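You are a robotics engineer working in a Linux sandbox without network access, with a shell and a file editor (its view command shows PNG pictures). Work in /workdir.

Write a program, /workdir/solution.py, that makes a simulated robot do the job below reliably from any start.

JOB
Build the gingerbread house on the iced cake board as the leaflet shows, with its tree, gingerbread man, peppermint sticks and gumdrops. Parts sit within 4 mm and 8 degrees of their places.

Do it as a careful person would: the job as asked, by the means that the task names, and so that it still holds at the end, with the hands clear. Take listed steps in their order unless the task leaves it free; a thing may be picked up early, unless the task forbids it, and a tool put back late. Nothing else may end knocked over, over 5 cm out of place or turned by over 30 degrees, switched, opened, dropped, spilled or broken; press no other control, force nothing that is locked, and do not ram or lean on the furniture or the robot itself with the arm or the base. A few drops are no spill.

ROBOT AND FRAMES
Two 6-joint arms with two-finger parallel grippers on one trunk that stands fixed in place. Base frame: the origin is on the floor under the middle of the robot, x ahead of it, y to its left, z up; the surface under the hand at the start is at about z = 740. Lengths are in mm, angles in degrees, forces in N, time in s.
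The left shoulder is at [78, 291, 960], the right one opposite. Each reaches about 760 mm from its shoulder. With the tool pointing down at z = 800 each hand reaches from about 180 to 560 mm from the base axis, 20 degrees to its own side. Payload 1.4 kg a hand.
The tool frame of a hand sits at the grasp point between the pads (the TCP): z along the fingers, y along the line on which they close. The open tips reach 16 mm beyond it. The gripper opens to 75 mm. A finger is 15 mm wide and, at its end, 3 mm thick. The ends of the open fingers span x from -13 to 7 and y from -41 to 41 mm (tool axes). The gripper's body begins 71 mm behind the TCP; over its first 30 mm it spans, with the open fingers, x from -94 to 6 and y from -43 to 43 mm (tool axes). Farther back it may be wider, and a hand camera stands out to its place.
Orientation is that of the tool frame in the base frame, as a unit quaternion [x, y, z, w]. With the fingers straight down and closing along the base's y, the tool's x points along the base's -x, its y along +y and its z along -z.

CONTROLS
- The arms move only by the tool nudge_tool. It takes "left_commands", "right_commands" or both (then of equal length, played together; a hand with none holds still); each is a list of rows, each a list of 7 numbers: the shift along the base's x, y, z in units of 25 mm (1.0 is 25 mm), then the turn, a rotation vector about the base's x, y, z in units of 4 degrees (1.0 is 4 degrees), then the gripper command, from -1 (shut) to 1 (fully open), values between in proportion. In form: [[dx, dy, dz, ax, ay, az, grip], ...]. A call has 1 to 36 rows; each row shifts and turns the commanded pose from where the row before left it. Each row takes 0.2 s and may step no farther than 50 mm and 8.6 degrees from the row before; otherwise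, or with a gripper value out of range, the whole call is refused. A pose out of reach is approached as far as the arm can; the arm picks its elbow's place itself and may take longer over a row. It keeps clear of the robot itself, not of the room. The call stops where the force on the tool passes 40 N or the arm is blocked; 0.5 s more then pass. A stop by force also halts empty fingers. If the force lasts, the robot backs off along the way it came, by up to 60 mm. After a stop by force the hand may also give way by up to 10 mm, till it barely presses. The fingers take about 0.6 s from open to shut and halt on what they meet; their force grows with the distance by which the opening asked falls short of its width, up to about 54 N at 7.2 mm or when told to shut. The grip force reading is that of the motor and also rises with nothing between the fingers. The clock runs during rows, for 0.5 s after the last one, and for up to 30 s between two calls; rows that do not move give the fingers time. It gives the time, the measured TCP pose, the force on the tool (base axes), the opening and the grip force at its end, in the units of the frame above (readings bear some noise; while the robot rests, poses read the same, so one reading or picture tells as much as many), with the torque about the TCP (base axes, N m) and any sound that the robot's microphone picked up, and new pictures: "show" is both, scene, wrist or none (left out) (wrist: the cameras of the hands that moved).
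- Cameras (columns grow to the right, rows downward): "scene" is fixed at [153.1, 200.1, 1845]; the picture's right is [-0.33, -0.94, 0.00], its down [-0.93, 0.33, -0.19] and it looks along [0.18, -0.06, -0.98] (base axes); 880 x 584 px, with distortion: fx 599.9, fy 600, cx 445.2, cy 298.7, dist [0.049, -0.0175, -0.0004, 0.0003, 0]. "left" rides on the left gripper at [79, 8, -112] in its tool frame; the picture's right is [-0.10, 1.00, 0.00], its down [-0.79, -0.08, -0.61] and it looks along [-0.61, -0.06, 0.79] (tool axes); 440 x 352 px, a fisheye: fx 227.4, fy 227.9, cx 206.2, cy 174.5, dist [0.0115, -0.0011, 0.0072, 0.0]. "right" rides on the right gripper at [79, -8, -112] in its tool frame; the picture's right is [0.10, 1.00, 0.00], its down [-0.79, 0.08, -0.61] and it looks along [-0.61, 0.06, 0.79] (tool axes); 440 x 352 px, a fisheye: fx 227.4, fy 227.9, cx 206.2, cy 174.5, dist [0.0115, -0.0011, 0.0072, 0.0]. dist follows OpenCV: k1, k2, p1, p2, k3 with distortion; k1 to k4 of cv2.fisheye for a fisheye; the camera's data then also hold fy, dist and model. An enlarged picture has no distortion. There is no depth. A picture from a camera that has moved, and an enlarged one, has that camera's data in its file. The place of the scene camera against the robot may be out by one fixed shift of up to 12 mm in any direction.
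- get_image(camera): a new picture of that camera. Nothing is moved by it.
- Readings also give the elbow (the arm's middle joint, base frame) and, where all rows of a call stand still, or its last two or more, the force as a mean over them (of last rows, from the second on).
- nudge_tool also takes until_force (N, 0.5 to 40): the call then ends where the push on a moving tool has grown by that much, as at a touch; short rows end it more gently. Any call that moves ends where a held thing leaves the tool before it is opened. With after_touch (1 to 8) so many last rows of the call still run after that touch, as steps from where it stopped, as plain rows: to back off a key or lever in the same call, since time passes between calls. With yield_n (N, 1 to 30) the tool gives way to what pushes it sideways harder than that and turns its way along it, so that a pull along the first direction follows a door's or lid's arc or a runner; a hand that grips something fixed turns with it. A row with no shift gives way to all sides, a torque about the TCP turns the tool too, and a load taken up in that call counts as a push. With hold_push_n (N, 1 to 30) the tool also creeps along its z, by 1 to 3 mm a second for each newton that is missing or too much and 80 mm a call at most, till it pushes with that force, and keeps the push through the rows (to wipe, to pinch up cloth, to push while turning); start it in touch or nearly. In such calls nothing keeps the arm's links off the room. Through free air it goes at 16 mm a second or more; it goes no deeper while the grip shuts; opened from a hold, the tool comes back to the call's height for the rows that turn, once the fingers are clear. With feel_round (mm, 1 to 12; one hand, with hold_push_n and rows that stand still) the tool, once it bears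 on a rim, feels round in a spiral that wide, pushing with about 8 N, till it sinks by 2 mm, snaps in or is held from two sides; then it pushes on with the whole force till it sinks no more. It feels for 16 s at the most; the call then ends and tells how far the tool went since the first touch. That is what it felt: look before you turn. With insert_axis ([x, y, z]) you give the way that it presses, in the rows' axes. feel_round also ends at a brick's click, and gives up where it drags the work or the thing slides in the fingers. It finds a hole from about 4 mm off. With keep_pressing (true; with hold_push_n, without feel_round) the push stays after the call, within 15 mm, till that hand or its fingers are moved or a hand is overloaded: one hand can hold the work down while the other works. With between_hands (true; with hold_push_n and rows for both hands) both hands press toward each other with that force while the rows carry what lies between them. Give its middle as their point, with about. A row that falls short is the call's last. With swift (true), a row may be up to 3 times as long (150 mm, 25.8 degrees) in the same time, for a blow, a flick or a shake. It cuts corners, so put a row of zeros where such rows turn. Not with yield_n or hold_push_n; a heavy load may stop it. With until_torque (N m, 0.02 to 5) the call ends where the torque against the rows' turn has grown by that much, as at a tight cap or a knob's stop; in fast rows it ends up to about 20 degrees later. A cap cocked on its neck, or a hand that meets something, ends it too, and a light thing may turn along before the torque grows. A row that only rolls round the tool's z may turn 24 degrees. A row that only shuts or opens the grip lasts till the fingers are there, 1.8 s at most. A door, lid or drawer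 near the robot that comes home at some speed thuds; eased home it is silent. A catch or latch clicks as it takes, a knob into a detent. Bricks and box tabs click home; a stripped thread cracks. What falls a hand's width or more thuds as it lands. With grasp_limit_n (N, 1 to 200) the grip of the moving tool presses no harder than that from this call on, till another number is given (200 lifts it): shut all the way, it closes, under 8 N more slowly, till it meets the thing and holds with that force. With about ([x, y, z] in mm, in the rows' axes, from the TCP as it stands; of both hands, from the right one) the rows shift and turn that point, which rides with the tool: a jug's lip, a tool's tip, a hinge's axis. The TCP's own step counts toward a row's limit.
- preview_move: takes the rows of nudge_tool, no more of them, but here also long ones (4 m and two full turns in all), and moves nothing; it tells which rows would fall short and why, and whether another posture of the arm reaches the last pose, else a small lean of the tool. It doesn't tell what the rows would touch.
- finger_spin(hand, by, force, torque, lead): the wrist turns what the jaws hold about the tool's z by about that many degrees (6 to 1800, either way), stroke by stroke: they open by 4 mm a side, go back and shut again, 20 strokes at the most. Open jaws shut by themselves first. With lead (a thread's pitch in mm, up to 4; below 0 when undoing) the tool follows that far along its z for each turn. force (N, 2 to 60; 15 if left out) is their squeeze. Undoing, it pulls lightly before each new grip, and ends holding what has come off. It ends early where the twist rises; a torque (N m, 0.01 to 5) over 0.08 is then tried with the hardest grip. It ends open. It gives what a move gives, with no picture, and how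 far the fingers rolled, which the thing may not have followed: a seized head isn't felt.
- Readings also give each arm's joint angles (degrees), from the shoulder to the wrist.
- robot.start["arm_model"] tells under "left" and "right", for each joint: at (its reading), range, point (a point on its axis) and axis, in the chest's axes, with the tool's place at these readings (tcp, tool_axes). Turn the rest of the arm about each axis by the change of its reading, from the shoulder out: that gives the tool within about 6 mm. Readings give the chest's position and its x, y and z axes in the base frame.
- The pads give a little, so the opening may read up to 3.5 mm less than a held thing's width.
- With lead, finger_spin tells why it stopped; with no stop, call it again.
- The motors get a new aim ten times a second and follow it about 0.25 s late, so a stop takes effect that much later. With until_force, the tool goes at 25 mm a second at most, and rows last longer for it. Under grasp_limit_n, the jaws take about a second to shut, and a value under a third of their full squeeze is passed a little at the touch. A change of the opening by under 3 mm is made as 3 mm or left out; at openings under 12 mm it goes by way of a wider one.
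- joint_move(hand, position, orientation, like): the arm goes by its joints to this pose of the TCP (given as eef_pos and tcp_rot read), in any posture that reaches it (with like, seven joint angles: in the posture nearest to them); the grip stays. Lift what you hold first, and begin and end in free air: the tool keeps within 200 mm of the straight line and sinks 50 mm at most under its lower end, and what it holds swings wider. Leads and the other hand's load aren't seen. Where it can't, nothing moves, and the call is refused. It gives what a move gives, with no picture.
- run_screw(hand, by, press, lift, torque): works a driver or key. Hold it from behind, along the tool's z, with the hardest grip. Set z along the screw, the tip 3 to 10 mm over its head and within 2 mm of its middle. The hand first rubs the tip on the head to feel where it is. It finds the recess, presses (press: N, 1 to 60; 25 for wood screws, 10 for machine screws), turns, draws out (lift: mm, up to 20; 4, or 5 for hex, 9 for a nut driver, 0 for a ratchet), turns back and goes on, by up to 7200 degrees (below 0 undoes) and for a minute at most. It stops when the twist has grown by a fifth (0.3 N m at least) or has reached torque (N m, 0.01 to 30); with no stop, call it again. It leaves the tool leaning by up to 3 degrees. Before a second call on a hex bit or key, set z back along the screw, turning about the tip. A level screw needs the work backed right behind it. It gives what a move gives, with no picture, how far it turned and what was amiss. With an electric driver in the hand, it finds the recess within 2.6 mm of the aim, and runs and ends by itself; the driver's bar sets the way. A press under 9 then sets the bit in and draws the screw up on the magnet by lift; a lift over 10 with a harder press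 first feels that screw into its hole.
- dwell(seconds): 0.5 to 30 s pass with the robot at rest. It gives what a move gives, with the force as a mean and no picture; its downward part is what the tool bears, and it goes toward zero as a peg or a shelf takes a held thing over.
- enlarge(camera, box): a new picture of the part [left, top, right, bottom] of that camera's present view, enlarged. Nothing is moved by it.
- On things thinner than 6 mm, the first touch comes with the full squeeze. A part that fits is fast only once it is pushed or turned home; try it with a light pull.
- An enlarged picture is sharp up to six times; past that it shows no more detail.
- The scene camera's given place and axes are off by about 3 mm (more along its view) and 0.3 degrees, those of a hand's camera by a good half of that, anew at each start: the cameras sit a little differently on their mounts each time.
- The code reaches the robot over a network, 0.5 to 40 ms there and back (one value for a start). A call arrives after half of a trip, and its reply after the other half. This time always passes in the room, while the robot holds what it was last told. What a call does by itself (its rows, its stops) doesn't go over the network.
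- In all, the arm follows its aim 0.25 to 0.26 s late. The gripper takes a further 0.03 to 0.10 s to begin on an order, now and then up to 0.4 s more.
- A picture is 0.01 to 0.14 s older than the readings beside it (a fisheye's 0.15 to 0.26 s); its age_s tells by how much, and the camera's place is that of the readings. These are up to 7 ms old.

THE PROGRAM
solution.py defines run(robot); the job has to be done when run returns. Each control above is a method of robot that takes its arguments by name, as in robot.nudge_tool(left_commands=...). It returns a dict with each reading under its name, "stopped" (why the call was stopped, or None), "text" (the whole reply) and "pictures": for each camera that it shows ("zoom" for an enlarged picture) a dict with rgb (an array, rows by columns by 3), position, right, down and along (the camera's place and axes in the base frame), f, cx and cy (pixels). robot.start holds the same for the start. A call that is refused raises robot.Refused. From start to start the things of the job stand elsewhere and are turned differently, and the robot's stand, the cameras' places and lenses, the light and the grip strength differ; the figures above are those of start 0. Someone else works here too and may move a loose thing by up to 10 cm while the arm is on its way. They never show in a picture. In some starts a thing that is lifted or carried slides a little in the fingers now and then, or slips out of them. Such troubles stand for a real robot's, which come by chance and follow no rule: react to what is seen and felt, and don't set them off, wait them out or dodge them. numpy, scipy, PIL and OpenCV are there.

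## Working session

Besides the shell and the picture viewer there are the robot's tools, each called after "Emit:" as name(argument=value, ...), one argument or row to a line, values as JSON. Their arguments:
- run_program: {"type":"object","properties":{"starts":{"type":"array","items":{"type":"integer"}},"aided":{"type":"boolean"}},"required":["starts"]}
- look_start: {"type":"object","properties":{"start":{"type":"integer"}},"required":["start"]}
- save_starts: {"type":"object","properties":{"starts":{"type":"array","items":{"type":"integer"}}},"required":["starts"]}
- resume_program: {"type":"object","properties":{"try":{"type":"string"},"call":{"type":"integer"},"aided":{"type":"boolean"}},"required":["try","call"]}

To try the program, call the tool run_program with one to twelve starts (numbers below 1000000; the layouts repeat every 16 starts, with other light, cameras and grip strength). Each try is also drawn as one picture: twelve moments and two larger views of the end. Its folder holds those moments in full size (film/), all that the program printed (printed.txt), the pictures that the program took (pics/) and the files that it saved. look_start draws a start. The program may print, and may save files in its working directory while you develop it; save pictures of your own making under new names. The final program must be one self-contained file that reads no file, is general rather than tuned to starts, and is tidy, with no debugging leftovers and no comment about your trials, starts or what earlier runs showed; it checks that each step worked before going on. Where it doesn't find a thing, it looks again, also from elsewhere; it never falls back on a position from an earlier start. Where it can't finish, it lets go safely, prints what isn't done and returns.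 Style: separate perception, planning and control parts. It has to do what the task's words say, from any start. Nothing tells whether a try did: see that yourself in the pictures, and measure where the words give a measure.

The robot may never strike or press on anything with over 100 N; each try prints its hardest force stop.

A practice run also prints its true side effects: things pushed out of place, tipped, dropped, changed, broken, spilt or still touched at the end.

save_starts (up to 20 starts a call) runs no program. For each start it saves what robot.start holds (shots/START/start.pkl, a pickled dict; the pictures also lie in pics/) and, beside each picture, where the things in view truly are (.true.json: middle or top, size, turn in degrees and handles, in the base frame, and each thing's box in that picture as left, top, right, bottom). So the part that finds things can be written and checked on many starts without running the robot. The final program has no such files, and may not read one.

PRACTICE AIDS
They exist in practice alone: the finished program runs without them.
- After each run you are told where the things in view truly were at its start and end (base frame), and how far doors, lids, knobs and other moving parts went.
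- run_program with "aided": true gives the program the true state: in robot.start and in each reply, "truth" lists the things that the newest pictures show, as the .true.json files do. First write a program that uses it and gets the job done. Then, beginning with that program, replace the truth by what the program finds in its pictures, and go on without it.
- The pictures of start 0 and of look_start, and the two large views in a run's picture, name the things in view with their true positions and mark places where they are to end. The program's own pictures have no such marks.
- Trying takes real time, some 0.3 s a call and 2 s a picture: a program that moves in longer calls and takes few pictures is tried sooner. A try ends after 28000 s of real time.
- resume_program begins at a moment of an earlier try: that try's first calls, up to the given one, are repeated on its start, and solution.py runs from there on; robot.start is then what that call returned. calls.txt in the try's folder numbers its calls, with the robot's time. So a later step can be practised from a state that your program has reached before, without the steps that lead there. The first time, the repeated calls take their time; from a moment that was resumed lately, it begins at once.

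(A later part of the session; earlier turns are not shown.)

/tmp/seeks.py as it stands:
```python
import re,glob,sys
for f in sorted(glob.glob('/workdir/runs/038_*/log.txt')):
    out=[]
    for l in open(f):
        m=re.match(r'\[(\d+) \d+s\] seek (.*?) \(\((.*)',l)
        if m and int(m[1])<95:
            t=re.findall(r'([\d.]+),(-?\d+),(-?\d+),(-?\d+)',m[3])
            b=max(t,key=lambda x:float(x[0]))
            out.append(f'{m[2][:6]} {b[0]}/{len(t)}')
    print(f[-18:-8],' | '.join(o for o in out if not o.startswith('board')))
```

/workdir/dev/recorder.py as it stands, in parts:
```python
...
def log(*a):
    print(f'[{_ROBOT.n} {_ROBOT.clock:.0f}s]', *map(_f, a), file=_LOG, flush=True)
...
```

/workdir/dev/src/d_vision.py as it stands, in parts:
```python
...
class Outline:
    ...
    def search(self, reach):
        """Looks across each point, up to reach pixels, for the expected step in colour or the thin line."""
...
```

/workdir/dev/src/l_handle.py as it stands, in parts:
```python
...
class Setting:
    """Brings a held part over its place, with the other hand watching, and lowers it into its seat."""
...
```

```bash
cd /workdir/dev; grep -n "TROUBLE\|seek roof\|GIVEN\|inspected" ../runs/053_start100/log.txt | cut -c1-260 | head -30; cat seeks.py | head -50; cat grab.py | head -40; cat build.py; grep -n "stick" src/j_plan.py src/b_kit.py
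```

```text
30:[78 154s] seek roof ((0.98,201,-229,-8,2)) 1
31:[78 154s] seek roof ((0.99,287,-444,157,2)) 1
397:[459 706s] TROUBLE Stopped stopped in row 5 (right hand): the held thing left the tool; the commanded pose is now the measured one
398:[464 718s] seek roof ((0.35,408,25,177,2),(0.32,408,25,-2,2),(0.28,403,-24,177,2),(0.21,406,-15,-2,2),(0.15,393,-1,86,2),(0.15,390,-20,132,2)) 10
399:[466 725s] seek roof ((0.26,406,27,-3,2),(0.24,409,28,178,2),(0.23,402,-22,177,2),(0.20,407,-23,-3,2),(0.19,406,-26,154,2),(0.18,391,-4,100,2)) 10
400:[468 731s] seek roof ((0.21,409,28,177,2),(0.21,405,-11,168,2),(0.19,403,-24,156,2),(0.18,409,23,3,2),(0.16,407,-24,-1,2),(0.16,395,17,37,2)) 10
402:[470 738s] seek roof ((0.27,404,25,-3,2),(0.26,405,26,177,2),(0.26,407,52,177,2),(0.25,405,-10,-1,2),(0.24,412,54,-3,2),(0.23,401,-14,178,2)) 10
403:[472 745s] seek roof ((0.20,362,-4,14,2),(0.18,357,-4,105,2),(0.14,358,20,85,2),(0.13,360,-2,74,2),(0.13,363,16,61,2),(0.12,352,22,20,2)) 10
404:[474 751s] seek roof ((0.26,404,51,177,2),(0.22,404,46,-3,2),(0.13,383,57,89,2),(0.12,404,54,16,2),(0.11,394,23,76,2),(0.09,425,58,88,2)) 10
405:[476 758s] seek roof ((0.13,357,28,17,2),(0.11,362,27,70,2),(0.11,356,45,170,2),(0.11,354,75,174,2),(0.10,359,81,77,2),(0.09,355,73,9,2)) 10
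406:[478 765s] seek roof ((0.13,466,43,-3,2),(0.09,471,69,7,2),(0.07,463,81,129,2),(0.05,468,38,97,2),(0.04,462,79,70,2),(0.04,471,69,98,2)) 10
407:[480 773s] seek roof ((0.09,440,-118,148,2),(0.06,393,-119,166,2),(0.03,395,-211,140,2),(0.02,360,-112,163,2),(0.02,386,-211,164,2),(0.02,423,-223,164,2)) 10
408:[482 779s] seek roof ((0.17,157,-276,50,2),(0.14,156,-278,19,2),(0.09,157,-277,159,2),(0.00,164,-230,54,2),(0.00,156,-246,162,2),(0.00,164,-226,126,2)) 10
409:[484 784s] seek roof ((0.12,466,42,-3,2),(0.10,471,38,168,2),(0.09,471,69,7,2),(0.09,470,60,169,2),(0.06,467,101,104,2),(0.06,463,87,129,2)) 10
410:[486 791s] seek roof ((0.12,453,420,137,2),(0.11,448,432,37,2),(0.10,450,443,164,2),(0.10,453,440,-11,2),(0.09,450,440,140,2),(0.09,449,459,32,2)) 10
411:[488 796s] seek roof ((0.11,136,488,139,2),(0.06,147,483,33,2),(0.04,159,487,-1,2),(0.04,139,463,21,2),(0.03,149,487,2,2),(0.03,146,461,173,2)) 10
412:[490 801s] seek roof ((0.06,481,-139,0,2),(0.05,477,-204,179,2),(0.03,479,-138,106,2),(0.03,478,-163,79,2),(0.03,473,-114,96,2),(0.02,466,-188,47,2)) 10
413:[492 808s] seek roof ((0.13,492,401,56,2),(0.13,491,394,107,2),(0.12,489,400,83,2),(0.12,496,397,148,2),(0.12,492,452,54,2),(0.12,502,231,42,2)) 10
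414:[494 814s] seek roof ((0.05,318,-317,71,2),(0.05,386,-316,169,2),(0.04,421,-318,-2,2),(0.04,410,-310,127,2),(0.03,420,-367,39,2),(0.02,375,-392,162,2)) 10
415:[496 819s] seek roof ((0.07,143,-492,179,2),(0.05,135,-470,139,2),(0.04,145,-478,99,2),(0.04,144,-516,74,2),(0.03,147,-519,15,2),(0.02,140,-520,153,2)) 10
416:[498 824s] seek roof ((0.09,333,636,49,2),(0.09,328,634,129,2),(0.09,291,634,40,2),(0.08,333,638,78,2),(0.08,284,633,124,2),(0.06,291,634,95,2)) 10
417:[500 829s] seek roof ((0.13,139,637,46,2),(0.10,144,639,94,2),(0.10,174,629,80,2),(0.09,142,640,21,2),(0.09,169,640,178,2),(0.08,164,635,58,2)) 10
418:[502 835s] seek roof ((0.05,731,-454,80,2),(0.05,725,-436,78,2),(0.03,467,-323,87,2),(0.03,465,-314,141,2),(0.02,466,-353,101,2),(0.02,468,-342,45,2)) 10
419:[504 841s] seek roof ((0.06,487,630,56,2),(0.06,475,630,123,2),(0.03,481,594,5,2),(0.02,482,639,6,2),(0.02,489,635,101,2),(0.02,471,639,174,2)) 10
420:[504 841s] GIVEN UP the roof is not to be found
532:[608 998s] TROUBLE Fallen lost sight of the lower tree half
533:[611 1002s] GIVEN UP the lower tree half has fallen flat
613:[699 1143s] TROUBLE Lost lost sight of the board
"""the seeks that grab.py has saved, restored with the present code"""
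from looks import *
import builtins,time; builtins.log=lambda *a: None
def mesh_of(name,side=[1]):
    if name=='mount': return block(MOUNT_LOW,MOUNT_HIGH,HAND)
    if name.endswith(' hand'): return PALM
    if name=='finger': side[0]*=-1; return FINGERS[-side[0]]
    if name=='link': return block((-36,-36,-30),(36,36,280),UNSURE)
    return SHAPES[name]
def seeks(run,what='chimney'):
    d,C=calls(run); C={c[0]:c for c in C}; out=[]
    for r in pickle.load(open(f'/tmp/seek_{run}_{what}.pkl','rb')):
        B=[Body(n,T,mesh_of(n)) for n,T,p in r['bodies']]
        for b,(_,_,p) in zip(B,r['bodies']): b.parent=None if p is None else B[p]
        S=Scene.__new__(Scene); k=[b.name for b in B].index('mount'); S.things=B[:k]; S.mount=B[k]; S.board=B[0]; S.unseen=[]; S.table=r['table']; S.far_edge=r['far']; S.arms=[]
        thing=B[r['thing']]; S.fallen={thing} if r['fallen'] else set(); snaps=[]
        for n,T,tint,free in r['snaps']:
            s=Snapshot.__new__(Snapshot); s.view=View(list(full(d,C[n])['pictures'].values())[0],Body('camera',T)); s.view.n=n; s.tint=tint; s.free=np.float32(free); snaps.append(s)
        out.append((r['n'],S,thing,snaps,r['args'],r['kw'],r['truth']))
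    return out
def overlay(S,thing,snaps,others=True):
    ims=[]
    for s in snaps:
        v=s.view; im=np.clip(v.rgb[...,::-1]*(150/max(np.percentile(v.rgb,80),30))*(0.6+0.4*s.free[...,None]),0,255).astype('u1').copy()
        for b in [thing]:
            e=apply(inverse(v.camera.world)@b.world,b.mesh.ends); px=v.pixels(e)
            for a,c in px:
                if np.isfinite([a,c]).all(): cv2.line(im,tuple(a.round().astype(int).tolist()),tuple(c.round().astype(int).tolist()),(0,255,0),1)
        pad=np.zeros((440,440,3),'u1'); pad[:im.shape[0],:im.shape[1]]=im[:440,:440]; cv2.putText(pad,str(v.n),(4,18),0,0.6,(0,255,255),2); ims.append(pad)
    return ims
"""grab.py RUN STATE UNTIL : replays a run with its own program and pickles the arguments of every seek (to /tmp/seek_RUN.pkl)"""
from rerun import *
import copy as cp
run,state,until=sys.argv[1],int(sys.argv[2]),int(sys.argv[3])
R,m=setup(run,state,until)
out=[]; seek=m.Scene.seek
def spy(scene,thing,snaps,*a,**k):
    B=[*scene.things,scene.mount,*(b for a_ in scene.arms for b in a_.parts)]
    out.append(dict(n=m._ROBOT.n,thing=B.index(thing),bodies=[(b.name,b.local,B.index(b.parent) if b.parent in B else None) for b in B],args=a,kw=k,fallen=thing in scene.fallen,table=scene.table,far=scene.far_edge,
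        snaps=[(s.view.n,s.view.camera.world,s.tint,s.free>0.5) for s in snaps],truth=m._ROBOT.truth))
    return seek(scene,thing,snaps,*a,**k)
m.Scene.seek=spy
what=sys.argv[4] if len(sys.argv)>4 else 'chimney'
m._dropped.update({'chimney':['red gumdrop','stick'],'stick':['red gumdrop'],'gumdrop':[]}[what])
def job(robot):
    scene=m.Scene([m.Arm(robot,h) for h in ('left','right')]); m.survey(scene); m._build(scene,{'chimney':lambda:m.table_places(scene,scene.named('chimney')[0])[:1],'stick':lambda:m._leaflet()[12][:1],'gumdrop':lambda:m._leaflet()[11]}[what]())
m._run=job
try: m.run(R)
except End: pass
pickle.dump(out,open(f'/tmp/seek_{run}_{what}.pkl','wb')); print(open('/tmp/rr/log.txt').read()[-1500:])
"""build.py [final | extra.py]: joins src/*.py into /workdir/solution.py"""
import sys,glob,re
arg=sys.argv[1] if len(sys.argv)>1 else ''
parts=[]
for f in sorted(glob.glob('/workdir/dev/src/?_*.py')):
    s=open(f).read(); s=re.sub(r'^from [a-z]_\w+ import \*\n+','',s,flags=re.M); parts.append(s.strip('\n'))
s='\n\n\n'.join(parts)+'\n'
if arg=='final':
    s=re.sub(r'^\s*log\(.*\n','',s,flags=re.M); s=re.sub(r'^.*# DEV\n','',s,flags=re.M)
else:
    if arg: s+='\n\n'+open(arg).read()
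    s+=open('/workdir/dev/recorder.py').read()
open('/workdir/solution.py','w').write(s); compile(s,'solution.py','exec'); print(len(s.splitlines()),'lines')
src/j_plan.py:12:              "upper tree half": [(14, 43), (18, 41), (13, 64)], "roof": [(0, 16)], "chimney": [(0, 39)], "stick": [(0, 48)],
src/j_plan.py:17:LYING_LIFT = {"stick": 5.0, "chimney": 0.0, **dict.fromkeys(GUMDROPS, 3.0)}
src/j_plan.py:51:        widths = dict.fromkeys(range(0, 360, 180 if lying else 15), 10 if name == "stick" else 19.5)
src/b_kit.py:88:def stick():
src/b_kit.py:114:    shapes["roof"], shapes["stick"] = roof(), stick()
src/b_kit.py:117:    shapes["stick holder"] = block((-40, -20, 0), (40, 20, 16), WOOD)
src/b_kit.py:127:ROUND = ("stick", *GUMDROPS)
src/b_kit.py:138:LYING = {"chimney": [tipped("chimney", Y, 87), tipped("chimney", X, 87.6)], "stick": [tipped("stick", Y, 90)],
src/b_kit.py:172:            [Step("stick", shift(*place), ((12.2, 0),), drop=4.0) for place in SOCKETS]]
```

```bash
cd /workdir/dev; grep -n "PLAN upper tree" ../runs/053_start107/log.txt; awk '/PLAN upper tree/{f=1} f' ../runs/053_start107/log.txt | grep -v "creep\|  board\|room" | head -50 | cut -c1-230; cat src/e_search.py | sed -n 60,141p
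```

```text
1024:[1163 1528s] PLAN upper tree half left 1.90 0 20.00 [0.0 0.0 -1.0 18.0 0.0 48.0] 
[1163 1528s] PLAN upper tree half left 1.90 0 20.00 [0.0 0.0 -1.0 18.0 0.0 48.0] 
[1163 1528s]   no route right (26,0.60)
[1163 1528s]   no route right (22,0.25)
[1166 1542s]   look upper tree half (183,0.91) (60,0.95) hand [0.1 -0.1 -3.4] thing [1.4 1.2 -0.0] 0.10
[1168 1545s]   look upper tree half (164,0.82) (56,0.77) hand [0.0 0.1 -3.6] thing [0.1 -0.4 -0.0] 0.00
[1170 1548s]   look upper tree half (174,0.81) (66,0.77) hand [0.5 -0.0 -0.4] thing [0.4 0.0 -0.0] 0.00
[1170 1548s]   hover 10.00 [0.9 -0.3 -1.0] [-0.0 -0.3 0.2]
[1175 1551s]   look upper tree half (178,0.81) (70,0.76) hand [-0.3 -0.1 -0.3] thing [-0.1 0.0 -0.0] 0.00
[1175 1551s]   down [-0.2 0.0 0.3] 26.30 0.10
[1176 1553s]   gripped 5.50 7.30
[1180 1557s]   lifted 5.50 7.60
[1181 1557s]   in hand (72,0.73) [-0.7 0.1 0.5 -0.0 0.7 -0.0]
[1188 1573s]   hover 93.00 [95.1 95.1 95.2 95.3] off [0.8 0.3] place [0.9 -0.2 95.2 0.5 -0.1 0.3] TRUE ([1.6 -0.7 0.0],0,0) astray ([1.7 -0.3])
[1193 1576s]   moved 86.50 True [87.9 87.9 88.1 88.2] off [0.7 0.3] place [1.2 -0.3 88.0 0.6 -0.2 0.3] TRUE ([1.6 -0.7 0.0],0,0) astray ([1.9 -0.4])
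[1199 1580s]   moved 77 True [76.9 76.9 77.4 77.5] off [0.1 0.2] place [2.0 -0.4 77.2 0.8 -0.5 0.2] TRUE ([1.6 -0.7 0.0],0,0) astray ([2.0 -0.5])
[1209 1587s]   moved 52.70 True [53.1 53.2 53.5 53.6] off [1.2 1.2] place [0.9 0.5 53.3 1.0 -0.4 0.2] TRUE ([1.6 -0.7 0.0],0,0) astray ([2.2 -0.6])
[1214 1590s]   moved 45.20 True [44.9 45.0 45.5 45.6] off [0.4 1.1] place [1.7 0.4 45.2 1.3 -0.6 0.1] TRUE ([1.6 -0.7 0.0],0,0) astray ([2.1 -0.6])
[1220 1593s]   moved 35.70 True [40.1 40.4 37.7 38.0] off [1.1 2.2] place [3.3 1.4 39.0 2.6 2.2 -0.2] TRUE ([2.6 -0.7 -2.0],0,2) astray ([2.2 -0.7])
[1224 1596s]     scattered 12 0.41 0.57
[1224 1596s]   moved 33.70 True [37.9 38.2 33.6 33.9] off [2.8 3.1] place [5.0 2.1 35.9 2.9 4.1 -0.6] TRUE ([3.6 -0.7 -2.0],0,4) astray ([2.3 -0.8])
[1224 1596s]   JAM [0.0 0.0] [37.9 38.2 33.6 33.9]
[1234 1608s]   risen [62.4 62.7 54.3 54.6] off [1.1 0.6] place [2.7 -0.2 58.5 2.7 7.6 -0.3] TRUE ([0.6 -0.6 0.0],-1,2) astray ([1.9 -0.7])
[1239 1611s]   moved 52.70 True [55.7 55.8 50.6 50.7] off [2.5 0.6] place [-0.4 -1.4 53.2 1.2 4.8 -0.3] TRUE ([-0.4 -0.6 0.0],0,0) astray ([1.9 -0.9])
[1245 1615s]   moved 45.20 True [47.4 47.5 44.1 44.3] off [0.3 0.4] place [2.2 -1.2 45.8 1.2 3.0 -0.5] TRUE ([0.6 -0.6 0.0],0,2) astray ([2.0 -1.1])
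[1250 1618s]   moved 35.70 True [40.3 40.4 35.3 35.5] off [0.8 2.4] place [1.4 0.8 37.9 1.5 4.6 -0.7] TRUE ([1.6 -0.7 -2.0],0,5) astray ([2.1 -1.3])
[1250 1618s]   JAM [0.0 0.0] [40.3 40.4 35.3 35.5]
[1260 1625s]   risen [64.9 65.1 56.3 56.4] off [2.1 1.5] place [0.4 -0.1 60.7 1.4 8.1 -0.4] TRUE ([-0.3 1.4 8.0],20,8) astray ([2.2 -1.4])
[1265 1629s]   moved 52.70 True [57.5 57.7 50.4 50.5] off [0.4 1.4] place [3.2 -2.5 54.0 1.5 6.7 -0.9] TRUE ([2.7 1.3 8.0],17,11) astray ([2.1 -1.5])
[1271 1633s]   moved 45.20 True [49.2 49.5 42.8 43.1] off [0.7 0.7] place [3.8 -0.9 46.1 2.9 6.0 -0.5] TRUE ([2.7 0.3 6.0],16,12) astray ([2.1 -1.5])
[1278 1637s]     scattered 12 0.28 0.30
[1278 1637s]   moved 35.70 True [37.3 37.5 34.2 34.4] off [11.4 4.3] place [14.8 -5.7 35.8 1.5 2.9 -0.5] TRUE ([6.6 -2.8 3.0],10,18) astray ([2.2 -1.7])
[1281 1644s]     scattered 12 0.26 0.25
[1281 1644s]   moved 33.70 True [34.1 34.2 31.6 31.8] off [12.9 4.0] place [16.3 -5.6 32.9 1.5 2.3 -0.2] TRUE ([7.6 -2.9 2.0],5,18) astray ([2.2 -1.7])
[1290 1657s]     scattered 12 0.16 0.25
[1290 1657s]   moved -1.00 False [22.1 22.2 19.4 19.5] off [0.9 3.6] place [4.0 -5.1 20.8 1.4 2.5 -0.5] TRUE ([2.6 -2.7 -4.0],1,7) astray ([2.4 -2.0])
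[1300 1670s]     scattered 12 0.23 0.23
[1300 1670s]   moved -1.00 True [2.6 2.8 1.4 1.6] off [0.7 1.4] place [0.8 -1.4 2.1 2.1 1.1 -0.4] TRUE ([-1.3 0.4 -1.0],0,0) astray ([2.4 -2.3])
[1310 1684s]     scattered 12 0.24 0.27
[1310 1684s]   SET upper tree half [0.9 -0.9 1.7 -3.4 -2.1 -0.1] (27,0.27) TRUE ([-20.2 5.1 -2.0],-1,32)
[1312 1684s]     scattered 12 0.13 0.09
[1312 1684s]   SET upper tree half [0.4 1.2 2.6 32.3 1.0 -0.4] (6,0.09) TRUE ([-19.2 5.1 -2.0],-1,31)
[1314 1684s]     scattered 12 0.15 0.15
[1314 1684s]   SET upper tree half [1.1 -0.8 2.3 -34.9 0.5 1.1] (17,0.15) TRUE ([-19.2 5.1 -2.0],-1,31)
[1317 1706s]     scattered 12 0.21 0.21
[1317 1706s]   SET upper tree half [0.3 -0.6 1.9 -2.5 -2.1 -0.6] (19,0.21) TRUE ([-19.2 4.1 -2.0],-1,31)
[1319 1706s]     scattered 12 0.15 0.18
[1319 1706s]   SET upper tree half [0.1 0.8 2.5 32.5 1.0 0.3] (15,0.18) TRUE ([-19.2 4.1 -2.0],0,31)
[1321 1706s]     scattered 12 0.11 0.13
[1321 1706s]   SET upper tree half [-0.7 -0.7 2.3 -33.9 -0.4 1.2] (16,0.13) TRUE ([-19.2 4.1 -2.0],0,31)
[1324 1725s]     scattered 12 0.26 0.29
                for colour, seen in (s.sample(points) for s in snapshots))
    plain = cv2.morphologyEx(np.uint8(votes > 0.5), cv2.MORPH_OPEN, np.ones((7, 7)))
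    return ConvexHull(points[plain > 0][:, :2]).equations


def likeness(colour, material):
    """From 0 to 1: how well colours suit a material."""
    own, colour = CHROMA[material, :2], colour[..., :2]
    along, across = colour @ own / (own @ own), colour @ (own[1], -own[0]) / (own @ own)
    width = 0.3 * np.clip(along, 0.5, 1.5)
    return np.clip(2 * along - 0.5, 0, 1) * np.clip(2.2 - 0.8 * along, 0, 1) * np.exp(-0.5 * (across / width) ** 2)


def centre_stick(stick, snapshots):
    """Its outline does not tell where a lying stick is along itself; its red stripes do."""
    along = np.arange(-45, STICK_LENGTH + 46)
    points = apply(stick.world, [[(x, y, z) for z in along] for x, y in product((-3, 0, 3), repeat=2)])
    votes = sum(np.mean((likeness(colour, RED) - 0.08) * seen, axis=0) for colour, seen in (s.sample(points) for s in snapshots))
    stick.local = stick.local @ shift(z=along[np.convolve(votes, np.ones(STICK_LENGTH), "valid").argmax()])


@lru_cache(maxsize=None)
def colour_marks(mesh):
    """(material, points) for each colour that a shape shows from above, the chief one first; and points round it."""
    points, normals, materials = surface(mesh, 4.0)
    above = Sight(Body("above", shift(z=2000) @ turn(X, 180)), [Body("shape", np.eye(4), mesh)])
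    shown = TRACKED[materials] & (normals[:, 2] > -0.3) & above.shows(points + 0.3 * normals, 45)
    low, high = points.min(axis=0) - 8, points.max(axis=0) + 8
    corners = np.array([(x, y, low[2] + 8) for x, y in (low[:2], (high[0], low[1]), high[:2], (low[0], high[1]))])
    around = np.linspace(corners, np.roll(corners, 1, axis=0), 10, endpoint=False).reshape(-1, 3)
    shares = np.bincount(materials[shown]) / shown.sum()
    order = np.random.default_rng(0).permutation(len(points))
    return [(m, points[order][(shown & (materials == m))[order]][:56])
            for m in np.argsort(-shares) if shares[m] > 0.04], around


class ColourField:
    """How well a set of snapshots suits a shape's colours over an area of the table, layer by layer."""

    def __init__(self, snapshots, area, mesh):
        self.snapshots, (self.marks, self.around) = snapshots, colour_marks(mesh)
        self.pad = int((np.linalg.norm(np.abs(mesh.triangles).max(axis=(0, 1))[:2]) + 20) / CELL)
        self.x, self.y = (np.arange(a - self.pad * CELL, b + self.pad * CELL, CELL) for a, b in np.transpose(area))
        self.layers = {}

    def _layer(self, layer):
        """For each material: the summed likeness and the count of views, cell by cell, at one height."""
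        if layer not in self.layers:
            points = np.stack(np.broadcast_arrays(self.x[:, None], self.y, TABLE_Z + layer * LAYER), axis=-1)
            sums = {material: np.zeros((len(self.x), len(self.y), 2), np.float32) for material, _ in self.marks}
            for snapshot in self.snapshots:
                i, j = np.nonzero(snapshot.view.holds(snapshot.pixels(points[::8, ::8])))
                if len(i):
                    cells = tuple(slice(max(8 * k.min() - 12, 0), 8 * k.max() + 13) for k in (i, j))
                    colour, seen = snapshot.sample(points[cells])
                    for material, total in sums.items():
                        total[cells] += np.dstack([likeness(colour, material) * seen, seen])
            self.layers[layer] = {material: cv2.GaussianBlur(total, (0, 0), 0.8) for material, total in sums.items()}
        return self.layers[layer]

    def _share(self, material, points):
        """For a shape's origin at each cell: the mean likeness at its points."""
        rows, columns = len(self.x) - 2 * self.pad, len(self.y) - 2 * self.pad
        sums = np.zeros((rows, columns, 2), np.float32)
        for i, j, layer in np.round(points / (CELL, CELL, LAYER) + (self.pad, self.pad, 0)).astype(int):
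            sums += self._layer(layer)[material][i:i + rows, j:j + columns]
        return sums[..., 0] / np.maximum(sums[..., 1], 0.6 * len(points))

    def candidates(self, height, yaws, count, allowed):
        """The best (score, pose) pairs for the shape, standing at that height."""
        marks, scores = self.marks, []
        for yaw in yaws:
            T = shift(z=height - TABLE_Z) @ turn(Z, yaw)
            inside = np.prod([self._share(material, apply(T, points)) + 0.02 for material, points in marks], axis=0)
            scores.append(inside ** (1 / len(marks)) * (1 - self._share(marks[0][0], apply(T, self.around))))
        scores, found = np.array(scores) * allowed(self.x[self.pad:-self.pad, None], self.y[self.pad:-self.pad]), []
        for _ in range(count):
            k, i, j = np.unravel_index(scores.argmax(), scores.shape)
            found.append((float(scores[k, i, j]), shift(self.x[i + self.pad], self.y[j + self.pad], height) @ turn(Z, yaws[k])))
            alike = np.abs((np.array(yaws) - yaws[k] + 180) % 360 - 180) < 25
            scores[alike, max(i - 5, 0):i + 6, max(j - 5, 0):j + 6] = 0
        return found
```

```bash
cd /workdir/dev; sed -n 150,172p src/b_kit.py; for d in ../runs/050_* ../runs/053_*; do awk -v d=$(basename $d) '/PLAN/{p=$4" "$5" "$6} /JAM/{print d, p, $0; j=1} /risen/{if(j){print "      ", $0; j=0}}' $d/log.txt | cut -c1-200; done | grep -A1 "tree\|gable\|man\|door\|wall" | head -70
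```

```text
    def __init__(self, name, place, catches=((BEAD_HEIGHT, 1),), bases=(), drop=2.5, site=None):
        self.name, self.catches, self.entry, self.bases, self.drop, self.site = name, catches, catches[0][0], bases, drop, site
        any_way_round = name in ROUND or (site and site.name == "table")
        self.places = [place @ turn(Z, yaw) for yaw in range(0, 360, 20 if any_way_round else 360 if name == "board" else 180)]


def leaflet():
    """The steps in their order; those of one group may be done in any order."""
    house, slope = shift(*HOUSE), np.degrees(np.arctan2(*((GABLE_EAVES - GABLE_PEAK) * (1, -1))[::-1]))
    ridge, gables = house @ shift(z=GABLE_PEAK[1]), ("window gable", "doorway gable")
    return [[Step("wall", house @ shift(x=s * WALL_SPACING / 2) @ turn(Z, 90)) for s in (-1, 1)],
            [Step("door", shift(*DOOR_PLACE) @ turn(Z, 90))],
            *([Step(name, house @ shift(y=s * GABLE_SPACING / 2), ((62, 1), (30.5, 0)), ("wall",))]
              for name, s in zip(gables, (1, -1))),
            [Step("roof", ridge @ turn(Z, yaw) @ turn(Y, slope) @ shift(x=42.55), ((TAB_HEIGHT + SLANT_DROP, 1),), gables)
             for yaw in (0, 180)],
            [Step("lower tree half", shift(*TREE_PLACE))],
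            [Step("chimney", ridge @ shift(z=COOKIE / np.cos(np.radians(slope)) - 11.8), ((9, 0),), ("roof",))],
            [Step("man", shift(*MAN_PLACE))],
            [Step("upper tree half", shift(*TREE_PLACE) @ turn(Z, 90), ((82, 1), (40.7, 0)), ("lower tree half",))],
            *([Step(name + " gumdrop", shift(*RINGS[colour]), ((3.5, 0),), drop=5.5)]
              for name, colour in (("yellow", YELLOW), ("green", GREEN), ("red", RED))),
            [Step("stick", shift(*place), ((12.2, 0),), drop=4.0) for place in SOCKETS]]
050_start86 window gable left [436 619s]   JAM [0.0 0.0] [67.6 67.7 67.8 67.8]
       [439 622s]   risen [73.1 73.2 73.4 73.5] off [1.3 3.5] place [2.1 3.9 73.3 0.8 -0.1 0.1] TRUE ([2.3 0.8 72.5],0,0) astray ([1.3 0.5],[0.4 0.5])
050_start86 window gable left [514 668s]   JAM [0.0 0.0] [37.5 37.5 35.1 35.1]
       [520 673s]   risen [48.2 48.2 46.1 46.1] off [0.6 3.2] place [1.2 2.3 47.1 0.2 1.1 1.7] TRUE ([3.3 0.7 46.5],0,2) astray ([1.3 1.0],[0.3 0.6])
--
050_start86 upper tree half [1036 1322s]   JAM [0.0 0.0] [6.6 6.9 6.9 7.2]
       [1040 1328s]   risen [13.1 12.3 13.0 12.1] off [0.1 2.0] place [-0.1 1.9 12.6 -8.4 0.1 0.1] TRUE None astray ()
050_start87 window gable left [601 744s]   JAM [0.0 0.0] [58.6 58.7 58.6 58.7]
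       [605 746s]   risen [63.8 63.9 64.3 64.4] off [1.6 3.4] place [1.6 3.2 64.1 0.8 -0.2 0.2] TRUE ([2.8 4.4 67.5],1,1) astray ([-0.3 -0.2],[0.4 0.2])
050_start87 window gable left [643 770s]   JAM [0.0 0.0] [26.3 26.4 29.5 29.6]
       [652 776s]   risen [46.1 46.3 48.1 48.3] off [2.0 2.5] place [1.9 2.0 47.2 1.3 -1.0 0.8] TRUE ([3.6 1.4 47.5],1,1) astray ([-0.4 0.1],[0.3 0.5])
--
050_start87 upper tree half [1249 1464s]   JAM [0.0 0.0] [39.5 39.4 39.7 39.6]
       [1256 1469s]   risen [55.5 55.4 55.1 55.0] off [0.5 1.7] place [1.4 -1.5 55.3 -0.7 0.4 0.9] TRUE ([1.8 0.9 0.0],0,0) astray ([1.0 -0.3])
050_start94 lower tree half [658 858s]   JAM [0.0 0.0] [7.1 7.1 6.9 6.9]
       [663 860s]   risen [18.9 18.8 18.3 18.2] off [2.1 4.4] place [-2.0 -4.2 18.6 -0.8 0.5 0.4] TRUE ([-2.2 -4.8 20.0],1,1) astray ()
050_start94 lower tree half [685 876s]   JAM [0.0 0.0] [9.7 9.6 9.4 9.4]
       [688 878s]   risen [13.8 13.7 13.2 13.0] off [2.3 5.5] place [-2.3 -5.5 13.4 -1.3 0.6 -0.0] TRUE ([-2.9 -6.9 18.0],1,1) astray ()
050_start94 lower tree half [714 898s]   JAM [0.0 1.2] [16.7 16.6 16.6 16.6]
       [717 900s]   risen [25.6 25.5 24.9 24.7] off [3.5 6.6] place [-3.5 -5.3 25.2 -1.4 0.7 0.3] TRUE ([-2.4 -2.8 24.0],2,1) astray ()
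053_start100 lower tree half [540 887s]   JAM [0.0 0.0] [18.4 18.3 19.5 19.4]
       [543 890s]   risen [20.3 20.2 21.2 21.1] off [0.6 0.4] place [0.6 -0.3 20.7 -0.5 -0.8 -0.1] TRUE ([0.9 1.0 22.0],0,1) astray ()
053_start103 window gable left [331 466s]   JAM [0.0 0.0] [28.9 29.0 30.3 30.4]
       [339 471s]   risen [46.3 46.4 48.1 48.2] off [1.0 2.4] place [1.7 2.9 47.2 0.8 -0.9 0.3] TRUE ([2.7 2.4 46.5],1,1) astray ([1.2 0.7],[0.1 1.0])
053_start103 upper tree half [822 1069s]   JAM [0.0 0.0] [86.1 86.1 85.6 85.6]
       [826 1073s]   risen [87.4 87.4 86.8 86.8] off [1.3 2.9] place [-1.6 2.9 87.1 0.1 0.6 -0.3] TRUE ([0.8 1.0 0.0],0,0) astray ([-0.3 0.2])
053_start103 upper tree half [840 1082s]   JAM [0.0 0.0] [85.6 85.6 85.1 85.1]
       [843 1085s]   risen [93.3 93.4 92.0 92.1] off [3.8 4.8] place [-3.7 4.8 92.7 0.7 1.2 0.4] TRUE ([0.8 1.0 0.0],0,0) astray ([0.0 0.2])
053_start103 upper tree half [891 1137s]   JAM [0.0 1.2] [41.6 41.6 40.2 40.1]
       [899 1142s]   risen [55.6 55.5 54.7 54.6] off [1.0 1.7] place [-0.9 2.7 55.1 -0.6 0.8 1.6] TRUE ([0.8 1.0 0.0],0,0) astray ([-0.0 0.7])
053_start104 window gable left [330 472s]   JAM [0.0 0.0] [29.5 29.5 29.4 29.4]
       [338 477s]   risen [45.3 45.3 45.0 45.0] off [1.1 1.9] place [2.2 2.4 45.1 -0.3 0.2 0.3] TRUE ([4.2 1.0 45.5],1,1) astray ([1.1 1.1],[1.2 0.5])
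--
053_start107 upper tree half [1224 1596s]   JAM [0.0 0.0] [37.9 38.2 33.6 33.9]
       [1234 1608s]   risen [62.4 62.7 54.3 54.6] off [1.1 0.6] place [2.7 -0.2 58.5 2.7 7.6 -0.3] TRUE ([0.6 -0.6 0.0],-1,2) astray ([1.9 -0.7])
053_start107 upper tree half [1250 1618s]   JAM [0.0 0.0] [40.3 40.4 35.3 35.5]
       [1260 1625s]   risen [64.9 65.1 56.3 56.4] off [2.1 1.5] place [0.4 -0.1 60.7 1.4 8.1 -0.4] TRUE ([-0.3 1.4 8.0],20,8) astray ([2.2 -1.4])
053_start110 window gable left [329 474s]   JAM [0.0 0.0] [30.6 30.6 30.0 30.0]
       [336 478s]   risen [47.0 47.1 46.1 46.1] off [0.2 0.3] place [1.1 0.4 46.6 0.5 0.5 0.1] TRUE ([2.1 3.5 52.5],1,1) astray ([1.6 0.2],[0.1 0.2])
053_start110 window gable left [350 486s]   JAM [0.0 0.0] [28.6 28.6 27.6 27.6]
       [358 491s]   risen [48.8 48.8 47.4 47.4] off [0.1 1.5] place [0.8 1.6 48.1 0.3 0.7 0.2] TRUE ([1.4 1.4 46.5],1,2) astray ([1.6 0.1],[-0.1 0.4])
```

```bash
cd /workdir/dev; python3 - <<'E'
import re,glob
# first looks of Setting.approach: part support
for d in sorted(glob.glob('../runs/050_*')+glob.glob('../runs/053_*')):
    L=open(d+'/log.txt').read().split('\n'); name=None; want=False; out=[]
    for l in L:
        m=re.search(r'PLAN (.*?) (left|right)',l)
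        if m: name=m.group(1)
        if ' in hand ' in l: want=True
        if want and '  board ' in l:
            want=False
            s=re.findall(r'\(\((\d+),([\d.]+)\),\((\d+),([\d.]+)\)\)',l)
            n=[int(a[2]) for a in s]; sh=[float(a[3]) for a in s]
            tot=sum(a/max(b,0.01) for a,b in zip(n,sh))
            c=sum(n)/max(tot,1)
            if c<0.55: out.append((name,round(c,2),list(zip(n,sh)),re.search(r'part (\[.*?\])',l).group(1)))
    for o in out: print(d[-12:],*o)
E
grep -n "def support" -A14 src/d_vision.py; grep -n "def best_fit" -A22 src/d_vision.py
```

```text
/050_start80 stick 0.53 [(15, 0.41), (22, 0.67)] [0.5 -0.3 0.0 -0.2 2.4 -0.0]
/050_start82 stick 0.5 [(14, 0.44), (18, 0.55)] [0.1 -0.5 0.0 0.0 0.8 -0.0]
/050_start84 green gumdrop 0.53 [(13, 0.38), (13, 0.87)] [-1.3 0.1 2.4 -0.2 -0.1 0.0]
/050_start84 red gumdrop 0.46 [(10, 0.33), (12, 0.67)] [-0.7 0.3 1.7 0.0 -0.3 0.0]
/050_start87 stick 0.55 [(9, 0.45), (19, 0.61)] [2.2 -0.6 0.0 0.6 0.7 0.0]
/050_start90 green gumdrop 0.55 [(13, 0.42), (17, 0.71)] [0.1 0.9 1.8 -0.7 0.1 -0.0]
/050_start92 yellow gumdrop 0.48 [(23, 0.68), (1, 0.06)] [0.1 0.1 -0.1 -0.3 -0.1 0.0]
053_start100 man 0.54 [(28, 0.48), (35, 0.59)] [2.4 0.2 3.5 0.7 1.2 -0.1]
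053_start100 yellow gumdrop 0.33 [(10, 0.33), (0, 0.0)] [1.6 -0.0 -0.0 0.0 0.2 -0.0]
053_start100 yellow gumdrop 0.38 [(12, 0.36), (6, 0.43)] [0.7 0.1 2.5 -0.1 -0.6 -0.0]
053_start100 red gumdrop 0.49 [(7, 0.21), (18, 1.0)] [-0.2 -0.7 1.0 0.7 -0.0 -0.0]
053_start101 yellow gumdrop 0.41 [(23, 0.66), (4, 0.13)] [-0.7 0.1 -0.3 -0.0 1.1 -0.0]
053_start101 stick 0.46 [(4, 0.4), (16, 0.48)] [-2.0 -0.1 0.0 -0.0 0.3 -0.0]
053_start105 stick 0.42 [(5, 0.5), (12, 0.39)] [-0.6 0.1 0.0 -0.2 1.1 -0.0]
053_start107 man 0.34 [(20, 0.44), (7, 0.21)] [6.3 0.1 -5.5 -0.2 0.8 -0.1]
053_start107 red gumdrop 0.52 [(16, 0.42), (14, 0.7)] [0.7 -0.1 0.6 0.2 0.2 -0.0]
053_start111 green gumdrop 0.52 [(17, 0.46), (17, 0.61)] [-0.2 -0.8 1.8 0.2 -0.1 -0.0]
/053_start96 stick 0.54 [(5, 0.5), (22, 0.55)] [-1.2 0.3 0.0 0.1 -0.3 -0.0]
253:    def support(self, bodies, camera=None):
254-        """How many outline points of the bodies lie on an edge, and their share of all their points."""
255-        chosen = [o for o in self.outlines if o.body in bodies and camera in (None, o.view.camera)]
256-        good = sum(int(np.sum((o.weight > 0.3) & (np.abs(o.misses()) < 1.8))) for o in chosen)
257-        return good, good / max(sum(len(o.points) for o in chosen), FEWEST_POINTS)
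258-
259-    def is_blind(self):
260-        """Whether next to nothing of the watched bodies is expected to show."""
261-        return sum(len(o.points) for o in self.outlines) < FEWEST_POINTS / 2
262-
263-    def closeness(self, body):
264-        """From 0 to 1: how closely a body's outline follows the edges."""
265-        merits = [o.weight / (1 + o.misses() ** 2) for o in self.outlines if o.body is body]
266-        return float(np.mean(np.concatenate(merits))) if merits else 0.0
267-
269:def best_fit(views, watched, others, free, enough=0.0):
270-    """The fit that the views support best, of several; more are tried while too little of the first watched body shows."""
271-    start, results = [b.local for b in free], []
272-    for reaches, scatter in [(NARROW, None), (WIDE, None), *[(WIDE, np.random.default_rng(0))] * SCATTERED_FITS]:
273-        for body, local in zip(free, start):
274-            body.local = local
275-        fit = Fit(views, watched, others, free, reaches, scatter)
276-        good, share = fit.support(watched)
277-        results.append((good * share, fit.support(watched[:1])[1], fit, [b.local for b in free]))
278-        _, share, fit, poses = max(results, key=lambda result: result[0])
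279-        if len(results) > 1 and share >= enough:
280-            break
281-    if len(results) > 2: log("    scattered", len(results), results[1][1], share)  # DEV
282-    for body, local in zip(free, poses):
283-        body.local = local
284-    return fit
```

```bash
cd /workdir/dev; tail -5 ../runs/055_start109/calls.txt | cut -c1-200; sed -n '230,240p' ../runs/055_start109/calls.txt | cut -c1-260; grep -n "def away_from" -A10 src/*.py; for s in 97 98; do grep " G " ../runs/055_start$s/log.txt | grep -n "G 1\|TROUBLE" | cut -c1-80 | tail -42 | head -26; done; grep -n "PLACE_MARGIN\b" src/*.py | head -3; grep -n "margin" src/j_plan.py | head
```

```text
343 483.5 s nudge_tool
344 484.2 s nudge_tool
345 485.3 s nudge_tool
346 486.2 s nudge_tool
347 488.6 s nudge_tool
230 353.6 s nudge_tool
231 354.4 s nudge_tool
232 355.1 s nudge_tool
233 356.0 s nudge_tool
234 357.0 s nudge_tool
235 357.8 s nudge_tool
236 358.5 s nudge_tool
237 359.5 s nudge_tool
238 360.6 s nudge_tool
239 361.5 s nudge_tool
240 362.4 s nudge_tool
src/i_space.py:146:def away_from(arm, postures, eyes):
src/i_space.py-147-    """Those of the postures in which the camera is well away from each of these places."""
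src/i_space.py-148-    return [q for q in postures
src/i_space.py-149-            if all(np.linalg.norm((arm.linkage.tool(q) @ arm.camera.local)[:3, 3] - eye) > 100 for eye in eyes)]
src/i_space.py-150-
src/i_space.py-151-
src/i_space.py-152-def load_of(arm):
src/i_space.py-153-    """Points of the part that an arm holds, in the tool's frame."""
src/i_space.py-154-    return apply(arm.held.local, surface(arm.held.mesh, 8.0)[0]) if arm.held else None
src/i_space.py-155-
src/i_space.py-156-
7:[106 202s] G TROUBLE 7.00 25.20
39:[220 330s] G 1 3.50 10 8.50 11.70 (8.80,9.50,1.10) (8.80,10.20)
40:[223 334s] G 1 3.50 10 8.50 11.90 (9.00,7.90,1.10)
41:[226 337s] G 1 3.50 10 8.50 12.10 (9.00,6.90,1.10)
42:[229 339s] G 1 3.50 10 8.50 12.10 (9.20,5.80,1.10)
43:[233 344s] G 1 3.50 10 8.50 12.10 (9.20,5.20,1.20) (9.20,5.40)
44:[236 346s] G 1 3.50 10 8.50 12.30 (9.20,4.60,1.20)
45:[239 349s] G TROUBLE 7.30 26.20
46:[242 352s] G 1 3.50 10 8.50 12.30 (8.80,1.40,1.10)
47:[246 356s] G 1 3.50 10 8.50 11.90 (8.40,4.40,1.10) (8.40,4.10)
48:[249 359s] G 1 3.50 10 8.50 12.30 (8.80,0.80,1.10)
49:[252 362s] G 1 3.50 10 8.50 11.90 (8.60,3.30,1.10)
50:[255 365s] G 1 3.50 10 8.50 12.50 (8.10,2.10,1.60)
51:[259 370s] G 1 7.10 10 8.50 15.20 (8.10,3.90,1.80) (8.10,4.00)
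52:[262 374s] G 1 7.10 10 8.50 15.20 (9.50,0.00,1.60)
53:[265 377s] G 1 7.10 10 8.50 15.40 (8.10,3.50,1.80)
54:[268 380s] G 1 7.10 10 8.50 15.20 (8.60,1.30,1.30)
55:[272 385s] G 1 7.10 10 8.50 15.40 (7.90,6.50,1.40) (7.90,5.70)
56:[275 388s] G 1 7.10 10 8.50 15.80 (9.70,0.00,1.40)
57:[278 391s] G 1 7.10 10 8.50 15.60 (8.10,3.90,1.30)
58:[281 394s] G 1 7.10 10 8.50 15.20 (8.40,1.00,1.10)
59:[285 398s] G 1 7.10 10 8.50 15.40 (7.90,6.50,1.30) (7.90,7.20)
60:[288 402s] G 1 7.10 10 8.50 15.80 (8.80,0.10,1.70)
61:[290 406s] G 1 21.50 10 8.50 29.70 (9.20,0.10,2.80)
62:[292 409s] G 1 21.50 10 8.50 30.10 (8.60,0.70,2.10)
63:[295 414s] G 1 21.50 10 8.50 29.50 (13.40,2.40,2.80) (13.40,0.10)
1:[92 181s] G TROUBLE 7.70 26.60
9:[109 210s] G TROUBLE 6.60 36.60
17:[131 240s] G TROUBLE 11.10 0.10
20:[140 250s] G TROUBLE 4.80 59.00
39:[219 339s] G 1 3.50 10 8.50 11.70 (9.00,9.10,1.20) (9.00,9.30)
40:[222 341s] G 1 3.50 10 8.50 12.10 (9.20,6.80,1.10)
41:[225 344s] G 1 3.50 10 8.50 12.20 (9.40,5.30,1.10)
42:[228 347s] G TROUBLE 11.70 0.10
43:[232 351s] G 1 3.50 10 8.50 11.70 (8.30,4.50,1.20) (8.30,5.30)
44:[235 354s] G 1 3.50 10 8.50 12.40 (8.80,0.90,1.20)
45:[238 357s] G 1 3.50 10 8.50 11.90 (8.50,4.10,1.10)
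46:[241 360s] G 1 3.50 10 8.50 12.60 (8.30,2.70,1.70)
47:[245 365s] G 1 3.50 10 8.50 12.20 (8.70,0.00,1.20) (8.70,0.00)
48:[248 368s] G 1 3.50 10 8.50 11.70 (8.20,4.10,1.20)
49:[251 370s] G 1 3.50 10 8.50 12.10 (8.30,1.80,1.10)
50:[254 373s] G 1 3.50 10 8.50 12.40 (8.80,0.00,1.10)
51:[258 378s] G 1 7.10 10 8.50 16.00 (9.90,0.00,1.40) (9.90,0.10)
52:[261 381s] G 1 7.10 10 8.50 15.80 (8.20,3.40,1.60)
53:[264 384s] G 1 7.10 10 8.50 15.10 (8.70,0.80,1.30)
54:[267 387s] G 1 7.10 10 8.50 15.60 (9.20,0.10,1.30)
55:[271 392s] G 1 7.10 10 8.50 15.10 (8.20,3.50,1.80) (8.20,3.70)
56:[274 396s] G 1 7.10 10 8.50 15.10 (8.70,0.20,1.30)
57:[277 398s] G 1 7.10 10 8.50 15.60 (9.20,0.10,1.30)
58:[280 402s] G 1 7.10 10 8.50 15.10 (8.50,0.70,1.10)
59:[284 406s] G 1 7.10 10 8.50 15.50 (8.00,5.60,1.40) (8.00,6.30)
60:[287 409s] G 1 7.10 10 8.50 16.00 (8.30,2.10,1.30)
src/j_plan.py:20:PICK_MARGINS, PLACE_MARGIN = (20.0, 10.0), 9.5
src/j_plan.py:148:            transfer.cost += cost + crowding(arm, raised(T @ grasp.local, (3, 15, 35), T[:3, 2]), grasp.width + PLACE_MARGIN)
src/j_plan.py:193:        return within_limits(arm, postures, 0.3).all() and space.clearance(postures, grasp.width + PLACE_MARGIN).min() > -2
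89:        self.margin, self.last, self.back = PICK_MARGINS[0], self, None
144:            picks[arm, grasp] = min((crowding(arm, way, grasp.width + margin) + 1.5 * i + unseen, margin)
145:                                    for i, margin in enumerate(PICK_MARGINS))
146:        cost, transfer.margin = picks[arm, grasp]
```

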